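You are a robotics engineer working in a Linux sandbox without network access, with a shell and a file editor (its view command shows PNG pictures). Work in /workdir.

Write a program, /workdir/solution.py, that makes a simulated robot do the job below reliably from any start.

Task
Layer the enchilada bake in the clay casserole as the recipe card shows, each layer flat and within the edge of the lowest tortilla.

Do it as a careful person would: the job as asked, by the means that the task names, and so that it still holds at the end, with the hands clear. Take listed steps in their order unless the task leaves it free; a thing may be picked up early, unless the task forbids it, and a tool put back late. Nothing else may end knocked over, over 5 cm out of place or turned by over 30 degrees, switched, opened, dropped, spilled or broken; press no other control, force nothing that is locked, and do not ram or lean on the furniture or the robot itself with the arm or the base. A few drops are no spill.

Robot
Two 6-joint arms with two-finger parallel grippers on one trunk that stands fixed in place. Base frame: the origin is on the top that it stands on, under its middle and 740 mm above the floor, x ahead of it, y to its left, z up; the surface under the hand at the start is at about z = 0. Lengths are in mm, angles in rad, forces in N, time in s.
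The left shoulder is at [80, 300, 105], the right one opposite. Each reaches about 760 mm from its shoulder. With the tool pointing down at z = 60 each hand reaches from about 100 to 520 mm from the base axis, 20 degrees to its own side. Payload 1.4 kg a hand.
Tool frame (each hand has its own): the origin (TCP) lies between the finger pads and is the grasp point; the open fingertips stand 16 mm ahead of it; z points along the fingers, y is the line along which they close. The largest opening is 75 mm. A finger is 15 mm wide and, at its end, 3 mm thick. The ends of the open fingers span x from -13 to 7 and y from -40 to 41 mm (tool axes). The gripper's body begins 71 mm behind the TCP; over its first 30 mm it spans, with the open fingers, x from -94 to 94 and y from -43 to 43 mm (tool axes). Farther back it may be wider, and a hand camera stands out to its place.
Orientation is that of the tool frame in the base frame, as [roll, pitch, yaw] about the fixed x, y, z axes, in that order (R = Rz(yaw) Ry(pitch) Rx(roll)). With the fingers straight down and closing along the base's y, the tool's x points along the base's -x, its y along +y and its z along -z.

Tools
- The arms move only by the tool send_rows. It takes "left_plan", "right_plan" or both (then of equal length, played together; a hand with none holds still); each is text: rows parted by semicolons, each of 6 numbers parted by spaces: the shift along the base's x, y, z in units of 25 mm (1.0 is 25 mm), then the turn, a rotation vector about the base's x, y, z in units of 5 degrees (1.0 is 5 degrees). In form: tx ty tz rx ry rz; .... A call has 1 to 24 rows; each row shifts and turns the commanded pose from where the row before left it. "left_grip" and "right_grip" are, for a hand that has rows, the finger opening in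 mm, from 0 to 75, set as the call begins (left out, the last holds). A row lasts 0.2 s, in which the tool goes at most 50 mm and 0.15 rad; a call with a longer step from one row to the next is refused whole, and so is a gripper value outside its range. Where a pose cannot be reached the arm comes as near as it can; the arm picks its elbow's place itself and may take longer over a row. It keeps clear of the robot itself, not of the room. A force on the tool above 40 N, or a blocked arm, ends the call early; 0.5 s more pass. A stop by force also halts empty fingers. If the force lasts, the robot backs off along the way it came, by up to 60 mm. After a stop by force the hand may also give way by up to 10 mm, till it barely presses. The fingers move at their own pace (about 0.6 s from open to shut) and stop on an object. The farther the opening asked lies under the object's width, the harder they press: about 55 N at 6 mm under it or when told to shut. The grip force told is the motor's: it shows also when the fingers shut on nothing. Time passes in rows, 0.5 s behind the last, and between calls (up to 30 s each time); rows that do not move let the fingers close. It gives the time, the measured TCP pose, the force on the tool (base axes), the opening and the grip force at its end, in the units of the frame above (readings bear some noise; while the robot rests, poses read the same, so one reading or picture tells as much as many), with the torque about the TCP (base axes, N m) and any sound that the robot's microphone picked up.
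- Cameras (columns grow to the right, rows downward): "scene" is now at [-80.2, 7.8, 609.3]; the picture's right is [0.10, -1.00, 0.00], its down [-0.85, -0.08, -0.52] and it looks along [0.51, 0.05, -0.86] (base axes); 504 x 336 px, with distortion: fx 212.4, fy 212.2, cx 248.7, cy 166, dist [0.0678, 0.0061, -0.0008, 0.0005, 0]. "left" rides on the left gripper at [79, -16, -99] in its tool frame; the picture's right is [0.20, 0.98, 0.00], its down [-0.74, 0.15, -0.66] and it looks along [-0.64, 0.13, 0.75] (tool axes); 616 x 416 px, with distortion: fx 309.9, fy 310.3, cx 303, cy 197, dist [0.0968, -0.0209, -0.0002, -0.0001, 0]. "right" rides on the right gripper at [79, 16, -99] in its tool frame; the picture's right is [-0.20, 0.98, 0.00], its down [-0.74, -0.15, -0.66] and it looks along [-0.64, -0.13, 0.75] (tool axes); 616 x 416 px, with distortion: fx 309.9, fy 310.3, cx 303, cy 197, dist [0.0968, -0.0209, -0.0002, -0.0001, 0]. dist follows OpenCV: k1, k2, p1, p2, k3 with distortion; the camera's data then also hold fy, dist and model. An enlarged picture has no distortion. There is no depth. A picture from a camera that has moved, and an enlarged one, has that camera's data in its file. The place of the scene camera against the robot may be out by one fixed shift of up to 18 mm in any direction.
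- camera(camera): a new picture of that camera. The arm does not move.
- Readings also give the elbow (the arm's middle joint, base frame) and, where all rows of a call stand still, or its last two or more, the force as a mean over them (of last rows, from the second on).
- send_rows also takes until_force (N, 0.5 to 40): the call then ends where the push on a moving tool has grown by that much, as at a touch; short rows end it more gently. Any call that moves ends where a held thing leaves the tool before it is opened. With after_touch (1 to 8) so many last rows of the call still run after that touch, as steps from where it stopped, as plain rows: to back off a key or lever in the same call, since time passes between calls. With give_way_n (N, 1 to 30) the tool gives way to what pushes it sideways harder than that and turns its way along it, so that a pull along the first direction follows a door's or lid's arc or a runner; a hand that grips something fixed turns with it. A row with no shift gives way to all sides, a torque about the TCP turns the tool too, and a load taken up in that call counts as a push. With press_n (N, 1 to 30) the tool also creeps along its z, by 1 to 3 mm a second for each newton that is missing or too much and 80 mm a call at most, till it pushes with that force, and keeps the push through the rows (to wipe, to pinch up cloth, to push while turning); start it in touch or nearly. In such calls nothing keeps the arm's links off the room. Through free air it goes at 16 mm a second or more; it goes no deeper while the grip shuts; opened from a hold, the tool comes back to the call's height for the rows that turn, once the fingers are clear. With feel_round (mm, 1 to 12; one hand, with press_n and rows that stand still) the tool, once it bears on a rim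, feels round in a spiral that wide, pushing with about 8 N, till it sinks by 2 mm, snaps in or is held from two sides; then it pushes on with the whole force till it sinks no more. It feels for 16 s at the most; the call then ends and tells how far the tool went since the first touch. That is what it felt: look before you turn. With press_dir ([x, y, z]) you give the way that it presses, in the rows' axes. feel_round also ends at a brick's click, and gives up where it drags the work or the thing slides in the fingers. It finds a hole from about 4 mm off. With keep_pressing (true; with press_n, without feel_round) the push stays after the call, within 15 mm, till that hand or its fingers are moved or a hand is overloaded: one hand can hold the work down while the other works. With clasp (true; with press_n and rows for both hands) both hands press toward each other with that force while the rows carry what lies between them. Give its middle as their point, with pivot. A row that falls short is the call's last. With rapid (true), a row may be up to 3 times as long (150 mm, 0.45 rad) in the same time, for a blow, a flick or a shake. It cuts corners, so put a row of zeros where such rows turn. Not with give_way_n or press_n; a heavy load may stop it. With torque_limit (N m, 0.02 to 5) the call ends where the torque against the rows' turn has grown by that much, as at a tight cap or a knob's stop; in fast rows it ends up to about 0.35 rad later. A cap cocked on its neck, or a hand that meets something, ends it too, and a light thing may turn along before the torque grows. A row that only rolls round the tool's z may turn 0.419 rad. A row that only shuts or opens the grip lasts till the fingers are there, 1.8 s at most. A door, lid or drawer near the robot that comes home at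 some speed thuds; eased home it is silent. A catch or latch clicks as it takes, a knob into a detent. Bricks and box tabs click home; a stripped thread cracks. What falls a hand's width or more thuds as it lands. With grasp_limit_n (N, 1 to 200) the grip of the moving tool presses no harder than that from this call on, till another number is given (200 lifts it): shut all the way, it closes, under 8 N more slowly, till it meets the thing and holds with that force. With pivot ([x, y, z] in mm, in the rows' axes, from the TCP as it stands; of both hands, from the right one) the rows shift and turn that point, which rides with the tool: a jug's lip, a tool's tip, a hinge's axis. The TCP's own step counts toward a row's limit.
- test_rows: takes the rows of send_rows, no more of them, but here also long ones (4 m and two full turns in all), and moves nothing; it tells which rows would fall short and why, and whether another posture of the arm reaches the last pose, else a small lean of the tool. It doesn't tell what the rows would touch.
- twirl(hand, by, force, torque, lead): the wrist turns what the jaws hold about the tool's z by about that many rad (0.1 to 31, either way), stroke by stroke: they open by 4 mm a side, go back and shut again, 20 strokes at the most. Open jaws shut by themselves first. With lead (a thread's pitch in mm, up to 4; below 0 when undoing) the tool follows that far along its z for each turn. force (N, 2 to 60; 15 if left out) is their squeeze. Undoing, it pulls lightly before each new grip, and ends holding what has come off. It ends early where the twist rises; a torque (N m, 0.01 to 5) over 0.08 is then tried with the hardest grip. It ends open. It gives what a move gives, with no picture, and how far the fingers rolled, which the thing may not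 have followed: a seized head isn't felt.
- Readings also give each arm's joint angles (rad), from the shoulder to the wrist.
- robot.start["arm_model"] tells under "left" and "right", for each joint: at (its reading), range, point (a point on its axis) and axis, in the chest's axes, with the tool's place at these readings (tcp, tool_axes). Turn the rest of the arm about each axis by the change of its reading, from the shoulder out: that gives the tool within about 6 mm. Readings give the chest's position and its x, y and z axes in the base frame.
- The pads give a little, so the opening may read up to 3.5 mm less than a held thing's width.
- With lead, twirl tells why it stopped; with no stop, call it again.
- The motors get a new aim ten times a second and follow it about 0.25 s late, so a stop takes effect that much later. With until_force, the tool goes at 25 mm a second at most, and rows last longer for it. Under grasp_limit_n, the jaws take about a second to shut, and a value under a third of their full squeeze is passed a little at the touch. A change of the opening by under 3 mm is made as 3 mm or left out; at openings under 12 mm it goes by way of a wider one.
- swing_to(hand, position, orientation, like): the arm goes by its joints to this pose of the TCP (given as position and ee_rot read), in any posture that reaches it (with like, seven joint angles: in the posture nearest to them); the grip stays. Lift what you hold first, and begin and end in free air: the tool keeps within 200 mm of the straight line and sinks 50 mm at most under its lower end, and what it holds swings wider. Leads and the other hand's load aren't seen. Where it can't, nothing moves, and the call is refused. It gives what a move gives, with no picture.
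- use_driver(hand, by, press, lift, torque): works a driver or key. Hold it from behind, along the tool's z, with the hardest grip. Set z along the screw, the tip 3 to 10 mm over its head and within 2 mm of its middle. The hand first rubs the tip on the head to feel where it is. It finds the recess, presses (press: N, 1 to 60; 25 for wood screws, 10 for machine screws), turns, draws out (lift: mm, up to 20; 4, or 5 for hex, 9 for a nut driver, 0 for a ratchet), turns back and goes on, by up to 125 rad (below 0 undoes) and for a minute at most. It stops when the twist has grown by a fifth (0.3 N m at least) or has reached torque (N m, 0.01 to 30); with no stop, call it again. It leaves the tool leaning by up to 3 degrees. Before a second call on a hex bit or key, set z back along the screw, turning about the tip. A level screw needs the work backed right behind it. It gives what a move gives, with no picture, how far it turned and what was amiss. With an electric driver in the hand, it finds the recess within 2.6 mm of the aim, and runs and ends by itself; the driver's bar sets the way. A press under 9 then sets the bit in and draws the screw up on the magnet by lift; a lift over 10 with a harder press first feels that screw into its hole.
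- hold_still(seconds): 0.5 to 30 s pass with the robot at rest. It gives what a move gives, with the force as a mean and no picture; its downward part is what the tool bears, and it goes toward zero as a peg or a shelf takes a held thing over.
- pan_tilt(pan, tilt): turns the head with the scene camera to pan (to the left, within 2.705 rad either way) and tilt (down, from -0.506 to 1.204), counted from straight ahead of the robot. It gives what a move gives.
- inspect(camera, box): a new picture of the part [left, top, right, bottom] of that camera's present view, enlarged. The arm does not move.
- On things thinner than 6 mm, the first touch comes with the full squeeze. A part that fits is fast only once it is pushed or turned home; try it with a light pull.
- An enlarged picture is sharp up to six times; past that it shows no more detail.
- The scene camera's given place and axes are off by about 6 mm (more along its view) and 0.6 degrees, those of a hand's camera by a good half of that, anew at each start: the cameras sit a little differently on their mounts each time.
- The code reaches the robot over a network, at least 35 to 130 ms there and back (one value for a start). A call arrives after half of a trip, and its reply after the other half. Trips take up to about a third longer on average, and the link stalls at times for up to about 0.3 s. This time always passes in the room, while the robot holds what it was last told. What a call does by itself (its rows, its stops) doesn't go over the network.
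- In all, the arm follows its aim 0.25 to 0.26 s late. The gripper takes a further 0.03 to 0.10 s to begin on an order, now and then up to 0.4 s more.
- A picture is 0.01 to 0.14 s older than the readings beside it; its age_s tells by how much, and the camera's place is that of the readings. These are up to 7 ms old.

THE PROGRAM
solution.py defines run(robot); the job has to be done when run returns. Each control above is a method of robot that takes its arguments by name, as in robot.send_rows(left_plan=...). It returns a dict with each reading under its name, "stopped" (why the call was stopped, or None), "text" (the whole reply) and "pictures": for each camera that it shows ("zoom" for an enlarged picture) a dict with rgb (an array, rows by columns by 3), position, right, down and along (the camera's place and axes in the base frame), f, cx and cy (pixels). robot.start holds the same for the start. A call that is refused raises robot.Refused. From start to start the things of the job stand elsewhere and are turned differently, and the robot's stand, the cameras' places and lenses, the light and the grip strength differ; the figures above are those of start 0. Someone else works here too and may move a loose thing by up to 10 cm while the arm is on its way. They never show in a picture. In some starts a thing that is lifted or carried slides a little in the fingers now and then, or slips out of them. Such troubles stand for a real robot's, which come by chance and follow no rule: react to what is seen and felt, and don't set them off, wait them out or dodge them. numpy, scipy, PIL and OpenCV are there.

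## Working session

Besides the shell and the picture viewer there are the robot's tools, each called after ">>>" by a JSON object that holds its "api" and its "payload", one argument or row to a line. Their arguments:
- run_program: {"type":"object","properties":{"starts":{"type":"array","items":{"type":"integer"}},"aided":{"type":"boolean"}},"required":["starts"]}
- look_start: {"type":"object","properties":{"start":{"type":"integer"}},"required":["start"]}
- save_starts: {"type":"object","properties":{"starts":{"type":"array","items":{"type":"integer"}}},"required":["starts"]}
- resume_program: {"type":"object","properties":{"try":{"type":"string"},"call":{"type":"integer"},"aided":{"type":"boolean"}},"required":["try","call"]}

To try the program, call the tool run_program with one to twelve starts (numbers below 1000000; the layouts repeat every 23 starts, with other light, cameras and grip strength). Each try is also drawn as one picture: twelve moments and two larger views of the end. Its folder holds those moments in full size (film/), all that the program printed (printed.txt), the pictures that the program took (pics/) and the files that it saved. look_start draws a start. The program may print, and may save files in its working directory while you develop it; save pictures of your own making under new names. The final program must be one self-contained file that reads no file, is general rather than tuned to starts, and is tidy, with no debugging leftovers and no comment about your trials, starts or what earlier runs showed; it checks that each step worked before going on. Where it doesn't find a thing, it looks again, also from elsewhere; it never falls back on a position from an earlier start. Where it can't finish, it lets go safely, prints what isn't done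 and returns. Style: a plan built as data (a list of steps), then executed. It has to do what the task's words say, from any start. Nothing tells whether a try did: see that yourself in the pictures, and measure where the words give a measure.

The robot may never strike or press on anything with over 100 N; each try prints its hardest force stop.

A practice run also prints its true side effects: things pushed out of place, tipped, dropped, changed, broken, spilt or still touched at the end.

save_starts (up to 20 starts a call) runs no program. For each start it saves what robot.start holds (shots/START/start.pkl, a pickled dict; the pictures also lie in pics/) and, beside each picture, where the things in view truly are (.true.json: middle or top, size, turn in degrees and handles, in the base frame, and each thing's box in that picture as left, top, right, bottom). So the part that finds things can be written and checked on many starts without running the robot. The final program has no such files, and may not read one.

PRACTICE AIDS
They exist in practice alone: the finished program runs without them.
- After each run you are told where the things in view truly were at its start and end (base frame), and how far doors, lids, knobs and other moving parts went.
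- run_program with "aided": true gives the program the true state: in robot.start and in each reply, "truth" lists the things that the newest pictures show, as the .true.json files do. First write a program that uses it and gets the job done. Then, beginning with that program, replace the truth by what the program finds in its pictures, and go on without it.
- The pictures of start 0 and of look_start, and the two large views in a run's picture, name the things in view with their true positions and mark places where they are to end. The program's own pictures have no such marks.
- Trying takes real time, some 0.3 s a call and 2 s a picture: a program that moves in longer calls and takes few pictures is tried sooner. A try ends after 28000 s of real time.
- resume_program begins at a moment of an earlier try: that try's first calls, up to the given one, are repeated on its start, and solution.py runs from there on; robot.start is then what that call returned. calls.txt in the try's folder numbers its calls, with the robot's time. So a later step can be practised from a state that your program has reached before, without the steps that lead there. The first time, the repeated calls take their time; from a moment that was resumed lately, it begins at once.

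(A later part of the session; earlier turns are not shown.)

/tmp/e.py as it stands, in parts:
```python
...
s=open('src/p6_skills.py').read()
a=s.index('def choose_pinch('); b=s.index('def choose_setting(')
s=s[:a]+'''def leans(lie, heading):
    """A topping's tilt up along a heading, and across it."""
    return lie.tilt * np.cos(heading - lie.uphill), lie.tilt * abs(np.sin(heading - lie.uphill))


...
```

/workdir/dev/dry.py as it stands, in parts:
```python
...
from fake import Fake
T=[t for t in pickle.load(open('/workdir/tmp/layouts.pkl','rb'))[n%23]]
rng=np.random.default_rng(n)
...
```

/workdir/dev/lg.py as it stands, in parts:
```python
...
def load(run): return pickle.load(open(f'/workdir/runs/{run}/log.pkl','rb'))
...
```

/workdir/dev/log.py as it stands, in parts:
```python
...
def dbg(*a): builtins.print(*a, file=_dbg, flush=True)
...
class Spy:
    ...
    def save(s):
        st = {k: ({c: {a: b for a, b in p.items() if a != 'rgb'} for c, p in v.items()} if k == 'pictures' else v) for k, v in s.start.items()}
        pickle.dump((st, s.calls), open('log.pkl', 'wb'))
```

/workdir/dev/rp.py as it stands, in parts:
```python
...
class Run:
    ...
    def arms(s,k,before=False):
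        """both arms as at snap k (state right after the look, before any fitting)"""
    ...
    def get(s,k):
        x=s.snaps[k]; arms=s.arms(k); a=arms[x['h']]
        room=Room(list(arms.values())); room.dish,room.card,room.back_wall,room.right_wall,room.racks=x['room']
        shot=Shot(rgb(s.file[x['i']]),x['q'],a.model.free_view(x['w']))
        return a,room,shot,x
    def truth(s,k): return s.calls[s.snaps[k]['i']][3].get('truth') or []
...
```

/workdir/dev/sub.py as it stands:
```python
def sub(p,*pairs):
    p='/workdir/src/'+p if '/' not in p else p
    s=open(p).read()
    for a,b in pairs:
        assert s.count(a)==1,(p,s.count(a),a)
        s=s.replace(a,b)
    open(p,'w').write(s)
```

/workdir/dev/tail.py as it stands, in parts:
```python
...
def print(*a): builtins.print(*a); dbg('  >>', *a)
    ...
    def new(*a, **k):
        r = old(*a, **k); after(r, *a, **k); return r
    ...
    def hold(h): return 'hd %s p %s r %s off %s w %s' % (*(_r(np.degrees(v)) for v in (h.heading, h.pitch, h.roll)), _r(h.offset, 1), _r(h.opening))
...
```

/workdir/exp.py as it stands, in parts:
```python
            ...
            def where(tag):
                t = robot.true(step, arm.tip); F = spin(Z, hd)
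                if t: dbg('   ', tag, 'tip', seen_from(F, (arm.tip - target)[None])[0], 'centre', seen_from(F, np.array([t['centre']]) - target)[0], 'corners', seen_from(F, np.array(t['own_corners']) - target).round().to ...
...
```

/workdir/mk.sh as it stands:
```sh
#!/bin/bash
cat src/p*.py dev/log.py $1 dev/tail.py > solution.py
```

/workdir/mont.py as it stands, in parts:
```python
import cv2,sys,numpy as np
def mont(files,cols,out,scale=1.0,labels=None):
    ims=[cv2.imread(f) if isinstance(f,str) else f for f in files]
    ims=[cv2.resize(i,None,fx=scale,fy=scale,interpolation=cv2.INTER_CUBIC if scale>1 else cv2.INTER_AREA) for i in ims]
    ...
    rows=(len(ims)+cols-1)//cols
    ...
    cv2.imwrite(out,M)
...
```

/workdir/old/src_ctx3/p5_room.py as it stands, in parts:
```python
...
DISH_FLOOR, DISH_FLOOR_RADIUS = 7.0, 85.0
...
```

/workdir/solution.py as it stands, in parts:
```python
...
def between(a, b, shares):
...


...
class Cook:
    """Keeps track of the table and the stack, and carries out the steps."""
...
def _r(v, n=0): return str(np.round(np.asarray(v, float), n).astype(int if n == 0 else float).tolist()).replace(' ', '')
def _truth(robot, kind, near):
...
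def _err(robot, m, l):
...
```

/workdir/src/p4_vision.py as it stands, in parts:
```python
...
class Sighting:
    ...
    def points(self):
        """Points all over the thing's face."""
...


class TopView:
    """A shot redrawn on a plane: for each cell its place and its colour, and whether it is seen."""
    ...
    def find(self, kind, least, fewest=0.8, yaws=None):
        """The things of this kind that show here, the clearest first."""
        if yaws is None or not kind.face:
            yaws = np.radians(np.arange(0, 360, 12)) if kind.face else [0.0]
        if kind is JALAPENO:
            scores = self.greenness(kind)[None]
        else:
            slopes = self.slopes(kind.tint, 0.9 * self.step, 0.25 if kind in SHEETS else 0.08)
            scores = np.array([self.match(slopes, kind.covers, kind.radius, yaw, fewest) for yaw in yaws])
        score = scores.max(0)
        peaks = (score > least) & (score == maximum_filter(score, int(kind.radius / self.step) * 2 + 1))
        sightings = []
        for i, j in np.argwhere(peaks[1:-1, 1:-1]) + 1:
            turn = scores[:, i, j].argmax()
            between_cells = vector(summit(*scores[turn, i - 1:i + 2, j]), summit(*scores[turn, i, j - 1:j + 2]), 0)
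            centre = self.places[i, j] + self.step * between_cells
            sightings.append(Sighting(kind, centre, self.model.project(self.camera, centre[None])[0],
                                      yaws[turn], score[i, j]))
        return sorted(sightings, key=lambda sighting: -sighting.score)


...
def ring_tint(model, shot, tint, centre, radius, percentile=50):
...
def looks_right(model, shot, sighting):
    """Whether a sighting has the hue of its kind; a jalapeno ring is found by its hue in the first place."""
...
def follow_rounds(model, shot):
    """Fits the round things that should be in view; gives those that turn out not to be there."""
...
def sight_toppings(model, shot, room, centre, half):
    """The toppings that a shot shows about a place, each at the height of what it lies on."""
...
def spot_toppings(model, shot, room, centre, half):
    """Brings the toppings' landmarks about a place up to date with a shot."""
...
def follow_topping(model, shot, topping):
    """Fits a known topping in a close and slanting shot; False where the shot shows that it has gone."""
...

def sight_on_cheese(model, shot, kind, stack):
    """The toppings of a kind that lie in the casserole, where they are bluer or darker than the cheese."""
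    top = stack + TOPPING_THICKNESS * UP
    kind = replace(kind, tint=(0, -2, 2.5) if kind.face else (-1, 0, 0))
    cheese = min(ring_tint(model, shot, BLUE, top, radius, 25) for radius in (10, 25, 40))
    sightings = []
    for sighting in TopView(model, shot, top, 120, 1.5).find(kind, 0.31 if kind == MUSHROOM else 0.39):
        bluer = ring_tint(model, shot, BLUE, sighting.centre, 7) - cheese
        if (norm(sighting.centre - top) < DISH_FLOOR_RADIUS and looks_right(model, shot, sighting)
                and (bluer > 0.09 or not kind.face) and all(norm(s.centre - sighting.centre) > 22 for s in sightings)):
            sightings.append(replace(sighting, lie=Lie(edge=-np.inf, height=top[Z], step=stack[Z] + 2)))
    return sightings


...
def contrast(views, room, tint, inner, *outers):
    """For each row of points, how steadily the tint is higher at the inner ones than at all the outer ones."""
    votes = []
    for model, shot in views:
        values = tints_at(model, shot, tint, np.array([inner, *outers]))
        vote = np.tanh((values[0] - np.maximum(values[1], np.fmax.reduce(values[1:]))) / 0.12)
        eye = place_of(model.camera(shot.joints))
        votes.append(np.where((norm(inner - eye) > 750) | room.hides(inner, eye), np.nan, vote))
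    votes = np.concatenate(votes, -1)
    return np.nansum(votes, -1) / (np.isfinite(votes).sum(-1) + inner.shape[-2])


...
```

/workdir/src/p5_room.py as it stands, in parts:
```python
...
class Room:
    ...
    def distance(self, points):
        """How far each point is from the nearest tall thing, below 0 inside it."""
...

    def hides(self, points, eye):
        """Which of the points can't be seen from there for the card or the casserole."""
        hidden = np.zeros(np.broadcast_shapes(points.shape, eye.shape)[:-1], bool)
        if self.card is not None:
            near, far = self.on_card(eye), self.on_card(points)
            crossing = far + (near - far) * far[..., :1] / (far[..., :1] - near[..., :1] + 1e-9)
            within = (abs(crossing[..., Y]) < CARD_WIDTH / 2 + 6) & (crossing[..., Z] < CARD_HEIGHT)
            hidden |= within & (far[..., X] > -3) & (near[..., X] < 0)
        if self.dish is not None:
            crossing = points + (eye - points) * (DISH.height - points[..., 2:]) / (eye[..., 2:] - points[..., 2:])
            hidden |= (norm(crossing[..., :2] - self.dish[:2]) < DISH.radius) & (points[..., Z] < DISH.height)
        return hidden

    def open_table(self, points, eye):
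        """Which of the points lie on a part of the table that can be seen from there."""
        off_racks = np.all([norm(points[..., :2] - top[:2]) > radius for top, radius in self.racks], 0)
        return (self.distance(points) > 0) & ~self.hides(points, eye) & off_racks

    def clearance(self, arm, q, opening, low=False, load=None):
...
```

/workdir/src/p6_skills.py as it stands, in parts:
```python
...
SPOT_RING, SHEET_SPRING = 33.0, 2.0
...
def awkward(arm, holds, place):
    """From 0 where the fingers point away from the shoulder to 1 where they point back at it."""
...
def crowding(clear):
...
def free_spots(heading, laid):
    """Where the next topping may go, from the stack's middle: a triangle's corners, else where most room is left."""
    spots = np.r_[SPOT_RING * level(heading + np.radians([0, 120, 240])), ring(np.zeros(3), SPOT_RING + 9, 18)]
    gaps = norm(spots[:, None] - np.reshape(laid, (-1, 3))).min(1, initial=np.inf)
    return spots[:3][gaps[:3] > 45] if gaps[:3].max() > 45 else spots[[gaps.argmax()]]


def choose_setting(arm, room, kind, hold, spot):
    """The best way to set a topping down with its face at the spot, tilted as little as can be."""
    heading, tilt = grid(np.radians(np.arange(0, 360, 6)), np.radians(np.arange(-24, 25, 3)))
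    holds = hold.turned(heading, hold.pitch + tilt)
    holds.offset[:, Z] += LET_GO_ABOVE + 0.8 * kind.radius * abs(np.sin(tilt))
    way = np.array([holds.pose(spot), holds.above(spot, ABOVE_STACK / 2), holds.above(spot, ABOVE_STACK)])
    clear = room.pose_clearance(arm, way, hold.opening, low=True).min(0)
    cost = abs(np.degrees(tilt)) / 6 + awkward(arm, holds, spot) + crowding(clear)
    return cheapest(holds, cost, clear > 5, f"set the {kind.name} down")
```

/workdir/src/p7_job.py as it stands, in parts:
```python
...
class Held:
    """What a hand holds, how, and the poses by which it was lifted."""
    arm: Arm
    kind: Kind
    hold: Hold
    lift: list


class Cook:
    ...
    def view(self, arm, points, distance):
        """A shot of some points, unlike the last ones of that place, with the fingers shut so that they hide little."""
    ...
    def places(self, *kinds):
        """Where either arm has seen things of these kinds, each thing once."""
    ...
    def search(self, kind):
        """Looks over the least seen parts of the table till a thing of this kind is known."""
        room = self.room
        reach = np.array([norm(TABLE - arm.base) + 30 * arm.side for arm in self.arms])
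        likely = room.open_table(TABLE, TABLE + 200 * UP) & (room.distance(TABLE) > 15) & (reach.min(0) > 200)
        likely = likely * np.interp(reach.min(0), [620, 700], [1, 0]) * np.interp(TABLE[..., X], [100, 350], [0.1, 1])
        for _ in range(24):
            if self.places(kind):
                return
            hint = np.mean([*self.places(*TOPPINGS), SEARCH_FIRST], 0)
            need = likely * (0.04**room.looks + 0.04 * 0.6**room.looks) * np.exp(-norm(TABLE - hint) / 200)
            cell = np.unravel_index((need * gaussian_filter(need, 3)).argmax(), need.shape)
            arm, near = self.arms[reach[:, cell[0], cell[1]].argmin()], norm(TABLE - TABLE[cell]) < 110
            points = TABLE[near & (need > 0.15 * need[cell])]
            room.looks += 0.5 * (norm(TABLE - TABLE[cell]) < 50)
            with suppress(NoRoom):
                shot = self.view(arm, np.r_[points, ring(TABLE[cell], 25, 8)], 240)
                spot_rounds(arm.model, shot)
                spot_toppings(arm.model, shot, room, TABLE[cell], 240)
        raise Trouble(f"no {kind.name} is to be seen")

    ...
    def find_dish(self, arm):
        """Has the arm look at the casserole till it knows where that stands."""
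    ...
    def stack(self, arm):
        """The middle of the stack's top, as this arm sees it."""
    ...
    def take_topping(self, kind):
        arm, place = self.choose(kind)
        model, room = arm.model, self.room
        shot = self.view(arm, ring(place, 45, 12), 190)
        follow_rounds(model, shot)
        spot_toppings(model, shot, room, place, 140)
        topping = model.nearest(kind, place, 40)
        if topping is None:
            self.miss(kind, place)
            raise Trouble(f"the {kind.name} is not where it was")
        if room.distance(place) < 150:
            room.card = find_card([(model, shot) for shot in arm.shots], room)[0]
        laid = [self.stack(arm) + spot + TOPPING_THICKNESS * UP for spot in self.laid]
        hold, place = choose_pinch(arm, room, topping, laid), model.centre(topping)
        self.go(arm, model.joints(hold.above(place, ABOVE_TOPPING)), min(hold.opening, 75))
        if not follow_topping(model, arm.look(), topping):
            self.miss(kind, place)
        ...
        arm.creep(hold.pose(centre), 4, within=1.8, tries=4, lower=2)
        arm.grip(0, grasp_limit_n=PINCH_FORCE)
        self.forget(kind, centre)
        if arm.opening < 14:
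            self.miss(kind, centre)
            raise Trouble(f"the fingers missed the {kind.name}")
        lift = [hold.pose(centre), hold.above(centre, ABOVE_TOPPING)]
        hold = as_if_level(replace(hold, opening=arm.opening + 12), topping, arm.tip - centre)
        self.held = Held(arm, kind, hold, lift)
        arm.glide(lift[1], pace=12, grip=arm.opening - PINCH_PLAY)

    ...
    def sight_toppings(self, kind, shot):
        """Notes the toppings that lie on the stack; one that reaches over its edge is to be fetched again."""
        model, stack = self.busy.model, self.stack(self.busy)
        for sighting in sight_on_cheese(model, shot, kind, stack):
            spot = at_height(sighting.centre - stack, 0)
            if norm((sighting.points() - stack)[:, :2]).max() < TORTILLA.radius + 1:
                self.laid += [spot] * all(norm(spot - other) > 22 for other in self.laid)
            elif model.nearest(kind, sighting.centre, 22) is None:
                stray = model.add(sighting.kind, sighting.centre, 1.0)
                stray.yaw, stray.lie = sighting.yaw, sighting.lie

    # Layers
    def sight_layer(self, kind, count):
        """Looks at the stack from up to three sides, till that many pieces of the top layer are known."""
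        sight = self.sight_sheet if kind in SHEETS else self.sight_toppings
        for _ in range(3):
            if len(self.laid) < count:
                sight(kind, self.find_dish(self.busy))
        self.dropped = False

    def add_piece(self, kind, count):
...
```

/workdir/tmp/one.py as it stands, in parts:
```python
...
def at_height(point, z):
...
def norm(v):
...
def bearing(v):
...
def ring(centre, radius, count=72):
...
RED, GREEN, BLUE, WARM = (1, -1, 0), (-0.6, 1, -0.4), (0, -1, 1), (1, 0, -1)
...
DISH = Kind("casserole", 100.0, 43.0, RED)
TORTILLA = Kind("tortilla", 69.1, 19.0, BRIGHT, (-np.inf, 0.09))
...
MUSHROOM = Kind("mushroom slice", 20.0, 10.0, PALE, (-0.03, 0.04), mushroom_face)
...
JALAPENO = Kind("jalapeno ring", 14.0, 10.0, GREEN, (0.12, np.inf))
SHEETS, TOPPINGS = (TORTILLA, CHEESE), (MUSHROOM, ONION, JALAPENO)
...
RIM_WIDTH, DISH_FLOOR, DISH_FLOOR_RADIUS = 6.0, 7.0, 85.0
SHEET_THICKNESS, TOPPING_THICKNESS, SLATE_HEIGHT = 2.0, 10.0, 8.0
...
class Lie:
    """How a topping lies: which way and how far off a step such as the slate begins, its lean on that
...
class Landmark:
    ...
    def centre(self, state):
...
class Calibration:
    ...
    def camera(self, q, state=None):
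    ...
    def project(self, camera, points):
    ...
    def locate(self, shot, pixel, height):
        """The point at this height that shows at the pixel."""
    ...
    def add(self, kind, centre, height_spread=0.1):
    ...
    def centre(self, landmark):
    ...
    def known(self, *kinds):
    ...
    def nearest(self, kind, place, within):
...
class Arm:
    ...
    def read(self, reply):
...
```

View /workdir/tmp/z1.png

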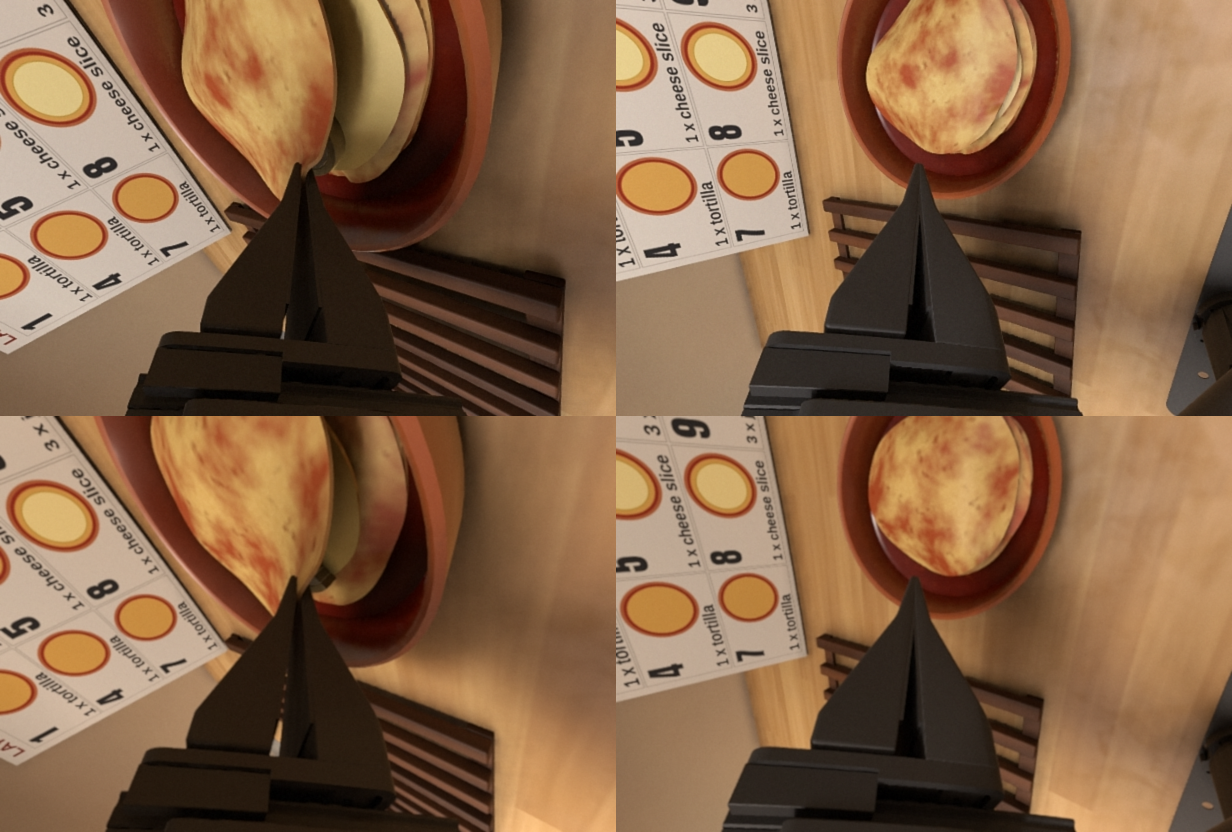

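```bash
cd /workdir && python3 - <<'E'
import sys; sys.path.insert(0,'dev')
from sub import sub
sub('p5_room.py',
('''    def hides(self, points, eye):
''','''    def in_dish(self, points):
        return norm(points[..., :2] - (np.inf if self.dish is None else self.dish[:2])) < DISH.radius - RIM_WIDTH

    def hides(self, points, eye):
'''),
('''            hidden |= (norm(crossing[..., :2] - self.dish[:2]) < DISH.radius) & (points[..., Z] < DISH.height)
''','''            behind = np.where(self.in_dish(points), ~self.in_dish(crossing),
                              norm(crossing[..., :2] - self.dish[:2]) < DISH.radius)
            hidden |= behind & (points[..., Z] < DISH.height)
'''),
('''        return (self.distance(points) > 0) & ~self.hides(points, eye) & off_racks
''','''        return (self.distance(points) > 0) & ~self.hides(points, eye) & ~self.in_dish(points) & off_racks
'''))
sub('p4_vision.py',
('''        votes.append(np.where((norm(inner - eye) > 750) | room.hides(inner, eye), np.nan, vote))
''','''        votes.append(np.where((norm(inner - eye) > 750) | room.hides(inner, eye) | room.in_dish(inner), np.nan, vote))
'''),
('''def sight_on_cheese(model, shot, kind, stack):
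''','''def sight_on_cheese(model, shot, room, kind, stack):
'''),
('''    sightings = []
    for sighting in TopView(model, shot, top, 120, 1.5).find(kind, 0.31 if kind == MUSHROOM else 0.39):
        bluer = ring_tint(model, shot, BLUE, sighting.centre, 7) - cheese
        if (norm(sighting.centre - top) < DISH_FLOOR_RADIUS and looks_right(model, shot, sighting)
                and (bluer > 0.09 or not kind.face) and all(norm(s.centre - sighting.centre) > 22 for s in sightings)):
            sightings.append(replace(sighting, lie=Lie(edge=-np.inf, height=top[Z], step=stack[Z] + 2)))
    return sightings
''','''    view, sightings = TopView(model, shot, top, 120, 1.5), []
    view.seen &= ~room.hides(view.places, view.eye)
    for sighting in view.find(kind, 0.31 if kind == MUSHROOM else 0.39):
        if kind.face:
            right = looks_right(model, shot, sighting) and ring_tint(model, shot, BLUE, sighting.centre, 7) > cheese + 0.09
        else:
            right = ring_tint(model, shot, GREEN, sighting.centre, 11.5, 70) > shot.plain_green + kind.greener[0]
        if right and room.in_dish(sighting.centre) and all(norm(s.centre - sighting.centre) > 22 for s in sightings):
            sightings.append(sighting)
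    return sightings


def lie_at_edge(face, stack):
    """How a topping lies at the stack's edge: the lower its face is, the more it hangs down over that edge."""
    sunk = np.clip(stack[Z] + TOPPING_THICKNESS - face[Z], 0, 14)
    return Lie(bearing(stack - face), -np.inf, sunk / 30, face[Z], max(face[Z] - TOPPING_THICKNESS + 2, DISH_FLOOR))


def spot_stray(model, shot, sighting, stack):
    """Brings up to date the landmark of a topping at the stack's edge, whose height only a second view tells."""
    drop = stack[Z] - DISH_FLOOR
    guess = model.locate(shot, sighting.pixel, stack[Z] + TOPPING_THICKNESS - drop / 2)
    stray = model.nearest(sighting.kind, guess, 26) or model.add(sighting.kind, guess, 1 + drop / 3)
    stray.yaw, stray.lie = sighting.yaw, lie_at_edge(model.centre(stray), stack)
    follow_topping(model, shot, stray)
    stray.lie = lie_at_edge(model.centre(stray), stack)
'''))
sub('p6_skills.py',
('''ring(np.zeros(3), SPOT_RING + 9, 18)]''','''ring(np.zeros(3), SPOT_RING + 2, 24)]'''),
('''def choose_setting(arm, room, kind, hold, spot):
    """The best way to set a topping down with its face at the spot, tilted as little as can be."""
''','''def choose_setting(arm, room, kind, hold, spot, lengthwise):
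    """The best way to set a topping down with its face at the spot, tilted as little as can be.

    At the heading lengthwise, a slice lies along the stack's edge, where it keeps the next tortilla from sagging.
    """
'''),
('''    cost = abs(np.degrees(tilt)) / 6 + awkward(arm, holds, spot) + crowding(clear)
''','''    cost = (abs(np.degrees(tilt)) / 6 + awkward(arm, holds, spot) + crowding(clear)
            + 3 * bool(kind.face) * np.sin(heading - lengthwise)**2)
'''))
sub('p7_job.py',
('''    """What a hand holds, how, and the poses by which it was lifted."""
    arm: Arm
    kind: Kind
    hold: Hold
    lift: list
''','''    """What a hand holds, how, the poses by which it was lifted, and the thing's turn from the hand's heading."""
    arm: Arm
    kind: Kind
    hold: Hold
    lift: list
    turn: float = 0.0
'''),
('''        spot_toppings(model, shot, room, place, 140)
        topping =''','''        spot_toppings(model, shot, room, place, 140)
        if room.in_dish(place):
            self.sight_toppings(kind, shot)
        topping ='''),
('''        self.held = Held(arm, kind, hold, lift)
''','''        self.held = Held(arm, kind, hold, lift, topping.yaw - hold.heading)
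'''),
('''            with suppress(NoRoom):
                options.append((*choose_setting(arm, room, kind, self.held.hold, face), spot, face))
''','''            lengthwise = bearing(spot) + np.pi / 2 - self.held.turn
            with suppress(NoRoom):
                options.append((*choose_setting(arm, room, kind, self.held.hold, face, lengthwise), spot, face))
'''),
('''        for sighting in sight_on_cheese(model, shot, kind, stack):
            spot = at_height(sighting.centre - stack, 0)
            if norm((sighting.points() - stack)[:, :2]).max() < TORTILLA.radius + 1:
                self.laid += [spot] * all(norm(spot - other) > 22 for other in self.laid)
            elif model.nearest(kind, sighting.centre, 22) is None:
                stray = model.add(sighting.kind, sighting.centre, 1.0)
                stray.yaw, stray.lie = sighting.yaw, sighting.lie
''','''        for sighting in sight_on_cheese(model, shot, self.room, kind, stack):
            spot = at_height(sighting.centre - stack, 0)
            reach = norm((sighting.points() - stack)[:, :2]).max()
            if reach > TORTILLA.radius + 1 or model.nearest(kind, sighting.centre, 22):
                spot_stray(model, shot, sighting, stack)
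            elif all(norm(spot - other) > 22 for other in self.laid):
                self.laid.append(spot)
'''),
('''        """Looks at the stack from up to three sides, till that many pieces of the top layer are known."""
        sight = self.sight_sheet if kind in SHEETS else self.sight_toppings
        for _ in range(3):
            if len(self.laid) < count:
                sight(kind, self.find_dish(self.busy))
        self.dropped = False
''','''        """Looks at the stack, and then closely at its sides, till that many pieces of the top layer are known."""
        arm, sight = self.busy, self.sight_sheet if kind in SHEETS else self.sight_toppings
        for side in [None, None, *ring(np.zeros(3), 55, 4)]:
            if len(self.laid) + sum(map(self.room.in_dish, self.places(kind))) >= count:
                break
            if side is None:
                sight(kind, self.find_dish(arm))
                continue
            with suppress(NoRoom):
                shot = self.view(arm, ring(self.stack(arm) + side, 25, 12), 200)
                follow_rounds(arm.model, shot)
                sight(kind, shot)
        self.dropped = False
'''))
E
cat dev/exp_e.py; cat dev/rp.py | cut -c1-220
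```

```text
_F = {}
def _once(cook, key):
    tag = cook.arms[0].robot.tag
    if any(norm(np.array(t['centre'][:2]) - f) < 1.5 for t in cook.arms[0].robot.start['truth'] if 'cass' in t['name'] for f in [[352.0, 129.0], [252.0, -216.0], [295.0, 127.0]]) and key in tag and key not in _F: _F[key] = 1; dbg('   FAULT', key); return True
_bring, _spots, _cook = Cook.bring, free_spots, []
def bring(c, pose, pace):
    _cook[:] = [c]
    if any(_once(c, k) for k in ('layer 8, cheese',)):
        c.put_back(); raise Trouble('put back')
    r = _bring(c, pose, pace)
    if any(_once(c, k) for k in ('mushroom slice 1', 'onion slice 2', 'ring 3')):
        c.held.arm.grip(c.held.arm.opening + 10); raise Slipped('forced')
    return r
Cook.bring = bring
def free_spots(h, laid):
    s = _spots(h, laid)
    for k, r in (('mushroom slice 2', 58), ('onion slice 3', 57), ('ring 1', 60)):
        if _once(_cook[0], k): return s / norm(s)[:, None] * r
    return s
_rel = Cook.release
"""Replay helper: Run(name) gives snaps with shots and models."""
import pickle, glob, os, sys, json, numpy as np, cv2
os.environ['OMP_NUM_THREADS']='1'
sys.path.insert(0,'/workdir')
exec(''.join(open(f).read() for f in sorted(glob.glob('/workdir/src/p*.py'))))
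from mont import mont
np.set_printoptions(precision=1, suppress=True, linewidth=170)
KINDS={k.name:k for k in (DISH,*SHEETS,*TOPPINGS)}
def rgb(f): return cv2.imread(f)[...,::-1].copy()
class Run:
    def __init__(s,name):
        s.dir=f'/workdir/runs/{name}'; s.name=name
        s.st,s.calls=pickle.load(open(s.dir+'/log.pkl','rb')); s.snaps=pickle.load(open(s.dir+'/snaps.pkl','rb'))
        files=[f for f in sorted(glob.glob(s.dir+'/pics/*.png'),key=lambda f:int(os.path.basename(f).split('_')[0])) if not os.path.basename(f).startswith('000')]
        cams=[i for i,c in enumerate(s.calls) if c[3].get('pictures')]
        s.file=dict(zip(cams,files))
        for c in s.st['pictures']: s.st['pictures'][c]['rgb']=rgb(f'{s.dir}/pics/000_{c}.png')
        class R: start=s.st
        s.R=R
    def arms(s,k,before=False):
        """both arms as at snap k (state right after the look, before any fitting)"""
        arms={n:Arm(s.R,n) for n in SIDES}
        for n,a in arms.items():
            sn=[x for x in s.snaps[:k+1] if x['h']==n]
            if not sn: continue
            x=sn[-1]; m=a.model
            m.state=x['state'].copy(); m.covariance=x['cov'].astype(float); m.last=x['q']
            m.covariance=(m.covariance+m.covariance.T)/2+np.diag(np.diag(m.covariance))*1e-5
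            m.landmarks=[Landmark(KINDS[nm],ix.copy(),y,su,Lie(**li[0]) if li and li[0] else Lie()) for nm,ix,y,su,*li in x['marks']]
            a.joints=a.aim=x['q']; a.opening=x['w']
        return arms
    def get(s,k):
        x=s.snaps[k]; arms=s.arms(k); a=arms[x['h']]
        room=Room(list(arms.values())); room.dish,room.card,room.back_wall,room.right_wall,room.racks=x['room']
        shot=Shot(rgb(s.file[x['i']]),x['q'],a.model.free_view(x['w']))
        return a,room,shot,x
    def truth(s,k): return s.calls[s.snaps[k]['i']][3].get('truth') or []
    def img(s,k): return cv2.imread(s.file[s.snaps[k]['i']])
    def list(s,f=lambda x:True):
        for k,x in enumerate(s.snaps):
            if f(x): print(k,x['i']+1,x['h'][0],x['step'][:28],'/'.join(x['fn'][:2]),round(x['w']))
```

```bash
cd /workdir && cat > dev/indish.py <<'E'
exec(open('/workdir/dev/rp.py').read())
import collections
C=collections.Counter(); G=[]
for p in sys.argv[1:]:
  for d in sorted(glob.glob(f'/workdir/runs/{p}_start*')):
    r=Run(os.path.basename(d))
    for k,x in enumerate(r.snaps):
        if 'sight_layer' not in x['fn']: continue
        L=int(x['step'].split('layer ')[1][0])
        if L%3: continue
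        kind=TOPPINGS[L//3-1]; a,room,shot,x=r.get(k); m=a.model; follow_rounds(m,shot)
        if not m.known(DISH): continue
        stack=at_height(m.centre(m.known(DISH)[0])+x['off'],x['height'])
        S=sight_on_cheese(m,shot,room,kind,stack)
        T=[np.array(t['centre']) for t in r.truth(k) if kind.name[:4] in t['name'] and norm((t['centre']-stack)[:2])<95]
        hit=[any(norm((s.centre-t)[:2])<16 for t in T) for s in S]
        C[kind.name,'true']+=len(T); C[kind.name,'hit']+=sum(hit); C[kind.name,'false']+=len(S)-sum(hit)
        if sum(hit)<len(T) or len(S)>sum(hit): print(r.name,x['i']+1,kind.name,[(t-at_height(stack,0)).round().tolist() for t in T],[(s.centre-stack)[:2].round().tolist() for s in S])
        if kind is JALAPENO: G+=[ring_tint(m,shot,GREEN,s.centre,11.5,70)-shot.plain_green for s,h in zip(S,hit) if h]
print(dict(C)); print('green',np.round(np.percentile(G,[0,5,50]),2).tolist())
E
python3 dev/indish.py 022 023 025 2>&1 | tail -30 | cut -c1-200
```

```text
022_start13 327 mushroom slice [[-16.0, 35.0, 16.0], [-31.0, -46.0, 16.0], [25.0, -12.0, 16.0]] [[27.0, -14.0], [-16.0, 33.0]]
022_start13 356 mushroom slice [[-16.0, 35.0, 16.0], [-31.0, -46.0, 16.0], [25.0, -12.0, 16.0]] [[27.0, -14.0], [-16.0, 33.0]]
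022_start13 385 mushroom slice [[-16.0, 35.0, 16.0], [-31.0, -46.0, 16.0], [25.0, -12.0, 16.0]] [[27.0, -14.0], [-15.0, 33.0]]
022_start3 350 mushroom slice [[49.0, -45.0, 15.0], [-28.0, -18.0, 16.0], [-1.0, 19.0, 16.0]] [[-27.0, -7.0], [0.0, 30.0]]
023_start10 318 onion slice [[43.0, 9.0, 31.0], [-10.0, -12.0, 30.0], [-2.0, 45.0, 31.0]] [[34.0, -1.0], [-11.0, 35.0]]
023_start10 486 jalapeno ring [[-10.0, -16.0, 45.0], [39.0, 6.0, 46.0], [-5.0, 43.0, 45.0]] [[28.0, -6.0], [-15.0, 29.0], [-19.0, -29.0]]
023_start22 202 mushroom slice [[7.0, -38.0, 16.0], [-20.0, 17.0, 16.0], [59.0, 0.0, 15.0]] [[9.0, -40.0], [-19.0, 15.0]]
023_start22 436 onion slice [[-16.0, 33.0, 30.0], [-28.0, -44.0, 24.0], [25.0, -11.0, 31.0]] [[-13.0, 31.0], [28.0, -12.0]]
023_start22 439 onion slice [[-16.0, 33.0, 30.0], [-28.0, -44.0, 24.0], [25.0, -11.0, 31.0]] [[-13.0, 31.0], [29.0, -12.0]]
023_start22 442 onion slice [[-16.0, 33.0, 30.0], [-28.0, -44.0, 24.0], [25.0, -11.0, 31.0]] [[-13.0, 29.0], [28.0, -14.0], [-29.0, -46.0], [-58.0, -30.0]]
023_start22 823 jalapeno ring [[-23.0, -33.0, 43.0], [24.0, -8.0, 46.0], [-44.0, 74.0, 21.0]] [[24.0, -11.0]]
023_start22 826 jalapeno ring [[-23.0, -33.0, 43.0], [24.0, -8.0, 46.0], [-44.0, 74.0, 21.0]] [[24.0, -11.0]]
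023_start22 829 jalapeno ring [[-23.0, -33.0, 43.0], [24.0, -8.0, 46.0], [-44.0, 74.0, 21.0]] [[24.0, -9.0], [-25.0, -34.0]]
023_start22 832 jalapeno ring [[-23.0, -33.0, 43.0], [24.0, -8.0, 46.0], [-44.0, 74.0, 21.0]] [[23.0, -10.0]]
023_start22 918 jalapeno ring [[-22.0, -32.0, 43.0], [25.0, -7.0, 46.0], [-43.0, 75.0, 21.0]] [[-20.0, -30.0], [27.0, -6.0]]
023_start22 921 jalapeno ring [[-22.0, -32.0, 43.0], [25.0, -7.0, 46.0], [-43.0, 75.0, 21.0]] [[-23.0, -29.0], [25.0, -6.0]]
023_start22 924 jalapeno ring [[-22.0, -32.0, 43.0], [25.0, -7.0, 46.0], [-43.0, 75.0, 21.0]] [[24.0, -7.0], [-24.0, -30.0]]
023_start23 351 onion slice [[-16.0, -21.0, 30.0], [-29.0, 72.0, 13.0], [23.0, -14.0, 30.0]] [[-18.0, -23.0], [22.0, -16.0]]
023_start23 357 onion slice [[-16.0, -21.0, 30.0], [-29.0, 72.0, 13.0], [23.0, -14.0, 30.0]] [[-17.0, -24.0], [22.0, -16.0]]
023_start23 371 onion slice [[-16.0, -21.0, 30.0], [-29.0, 72.0, 13.0], [23.0, -14.0, 30.0]] [[-18.0, -23.0], [21.0, -16.0]]
023_start23 374 onion slice [[-16.0, -21.0, 30.0], [-29.0, 72.0, 13.0], [23.0, -14.0, 30.0]] [[21.0, -16.0], [-18.0, -24.0]]
023_start23 391 onion slice [[-15.0, -19.0, 30.0], [-27.0, 72.0, 12.0], [24.0, -14.0, 30.0]] [[-16.0, -20.0], [24.0, -15.0]]
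023_start23 397 onion slice [[-15.0, -19.0, 30.0], [-27.0, 72.0, 12.0], [24.0, -14.0, 30.0]] [[23.0, -16.0], [-16.0, -21.0]]
023_start23 423 onion slice [[-16.0, -21.0, 30.0], [-28.0, 70.0, 12.0], [23.0, -16.0, 30.0]] [[-17.0, -19.0], [22.0, -16.0]]
023_start23 437 onion slice [[-16.0, -21.0, 30.0], [-28.0, 70.0, 12.0], [23.0, -16.0, 30.0]] [[-17.0, -19.0], [24.0, -15.0]]
{('mushroom slice', 'true'): 265, ('mushroom slice', 'hit'): 260, ('mushroom slice', 'false'): 0, ('onion slice', 'true'): 91, ('onion slice', 'hit'): 80, ('onion slice', 'false'): 1, ('jalapeno ring'
green [0.21, 0.34, 0.47]
```

```bash
cd /workdir && python3 - <<'E'
exec(open('/workdir/dev/rp.py').read())
from PIL import Image
tiles=[]
for name,ids in (('023_start23',[351,354,371,391,423]),('023_start22',[436,442,823,829,921])):
    r=Run(name)
    for k,x in enumerate(r.snaps):
        if x['i']+1 in ids:
            a,room,shot,x=r.get(k); c=a.model.project(a.model.camera(shot.joints),at_height(room.dish,25)[None])[0].astype(int)
            tiles.append(Image.fromarray(shot.rgb).crop((c[0]-125,c[1]-125,c[0]+125,c[1]+125)))
            if x['i']+1==ids[-1]: print([(t['name'][:4],t['centre'],t.get('tilt')) for t in r.truth(k) if norm((t['centre']-room.dish)[:2])>60 and norm((t['centre']-room.dish)[:2])<100])
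M=Image.new('RGB',(1250,500))
for i,t in enumerate(tiles): M.paste(t,(250*(i%5),250*(i//5)))
M.save('tmp/z1.png')
print([t for t in r.truth(k) if 'tort' in t['name']][0])
E
```

```text
[('onio', [319.0, 194.0, 12.0], 0)]
[('jala', [248.0, 189.0, 21.0], 123)]
{'name': 'sauced tortilla', 'centre': [291.0, 117.0, 8.0], 'corners': [[224.0, 132.0, 9.0], [269.0, 51.0, 8.0], [357.0, 96.0, 8.0], [305.0, 184.0, 8.0]], 'top_z': 14.0, 'own_corners': [[290.0, 186.0, 8.0], [222.0, 117.0, 8.0], [291.0, 48.0, 8.0], [360.0, 118.0, 8.0]], 'lies_open': 1.0}
```

View /workdir/tmp/z1.png

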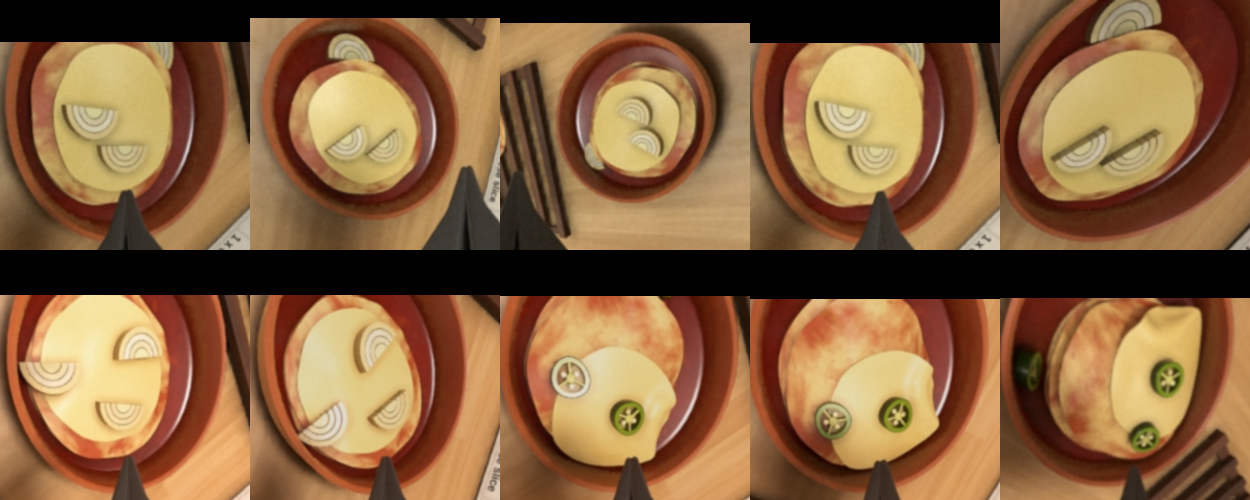

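```bash
cd /workdir && python3 - <<'E'
import sys,pickle; sys.path.insert(0,'dev')
from sub import sub
sub('p4_vision.py',
('''    """How a topping lies at the stack's edge: the lower its face is, the more it hangs down over that edge."""
    sunk = np.clip(stack[Z] + TOPPING_THICKNESS - face[Z], 0, 14)
    return Lie(bearing(stack - face), -np.inf, sunk / 30, face[Z], max(face[Z] - TOPPING_THICKNESS + 2, DISH_FLOOR))
''','''    """How a topping lies at the stack's edge: level on the stack or on the floor, and hanging outward in between."""
    underside = face[Z] - TOPPING_THICKNESS
    tilt = np.clip(min(stack[Z] - underside, underside - DISH_FLOOR) / 25, 0, 0.5)
    return Lie(bearing(stack - face), -np.inf, tilt, face[Z], max(underside + 2, DISH_FLOOR))
'''),
('''            right = looks_right(model, shot, sighting) and ring_tint(model, shot, BLUE, sighting.centre, 7) > cheese + 0.09
''','''            bluer = ring_tint(model, shot, BLUE, sighting.centre, 7) - cheese
            right = bluer > 0.09 and looks_right(model, shot, sighting)
'''))
L=pickle.load(open('tmp/layouts.pkl','rb'))
D=[[t['centre'][:2] for t in l if 'cass' in t['name']][0] for l in (L[i] for i in range(23))]
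open('dev/exp_f.py','w').write('''_D = %r
_STRAY, _ALT = (0, 1, 5, 12, 10), (16, 17, 19, 20)
_F, _cook, _bring, _spots, _setting = {}, [], Cook.lay_topping, free_spots, choose_setting
def _layout(c):
    t = [t for t in c.arms[0].robot.start['truth'] if 'cass' in t['name']][0]
    return int(norm(np.array(_D) - t['centre'][:2]).argmin())
def lay(c, kind): _cook[:] = [c]; return _bring(c, kind)
Cook.lay_topping = lay
def free_spots(h, laid):
    c = _cook[0]; n, tag = _layout(c), c.arms[0].robot.tag
    s = _spots(h + np.pi / 3 * (n in _ALT and c.height > 15), laid)
    for k, r in (('mushroom slice %%d' %% (n %% 3 + 1), 64), ('onion slice %%d' %% ((n + 1) %% 3 + 1), 52 + n %% 5), ('ring %%d' %% ((n + 2) %% 3 + 1), 57 + n %% 4)):
        if n in _STRAY and k in tag and k not in _F:
            _F[k] = 1; dbg('   FAULT', k, r); return s / norm(s)[:, None] * r
    return s
def choose_setting(arm, room, kind, hold, spot, lengthwise):
    r = _setting(arm, room, kind, hold, spot, lengthwise)
    dbg('   setting off lengthwise', round(float(np.degrees(np.arcsin(abs(np.sin(r[0].heading - lengthwise)))))), 'cost', round(float(r[1]), 1)); return r
_stray = spot_stray
def spot_stray(model, shot, sighting, stack):
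    _stray(model, shot, sighting, stack); m = model.nearest(sighting.kind, sighting.centre, 40); c = _cook[0]
    t = _truth(c.arms[0].robot, m.kind, model.centre(m))
    dbg('   stray', _r(model.centre(m) - at_height(stack, 0)), 'score', round(float(sighting.score), 2), 'tilt', _r(np.degrees(m.lie.tilt)), 'true tilt', t and t.get('tilt'), _err(c.arms[0].robot, model, m))
''' % [[float(v) for v in d] for d in D])
E
awk 'length>120{print FILENAME": "FNR": "length}' src/p*.py; for n in 0 3 7 14; do python3 dev/dry.py $n >/dev/null 2>&1; tail -1 tmp/f$n/dbg.txt; grep -E '>>|Error' tmp/f$n/dbg.txt; done; ./mk.sh dev/exp_f.py; python3 -c "import ast;ast.parse(open('solution.py').read())"; grep -n LIMIT dev/log.py | cut -c1-160
```

```text
end 737.2000000000262 calls 491 pics 98 cpu 19
  >> The bake is layered.
end 740.0000000000261 calls 495 pics 99 cpu 19
  >> The bake is layered.
end 813.6000000000407 calls 541 pics 116 cpu 22
  >> The bake is layered.
end 762.2000000000304 calls 495 pics 97 cpu 20
  >> The bake is layered.
7:LIMIT = 1700
14:            if s.time > LIMIT: raise KeyboardInterrupt
```

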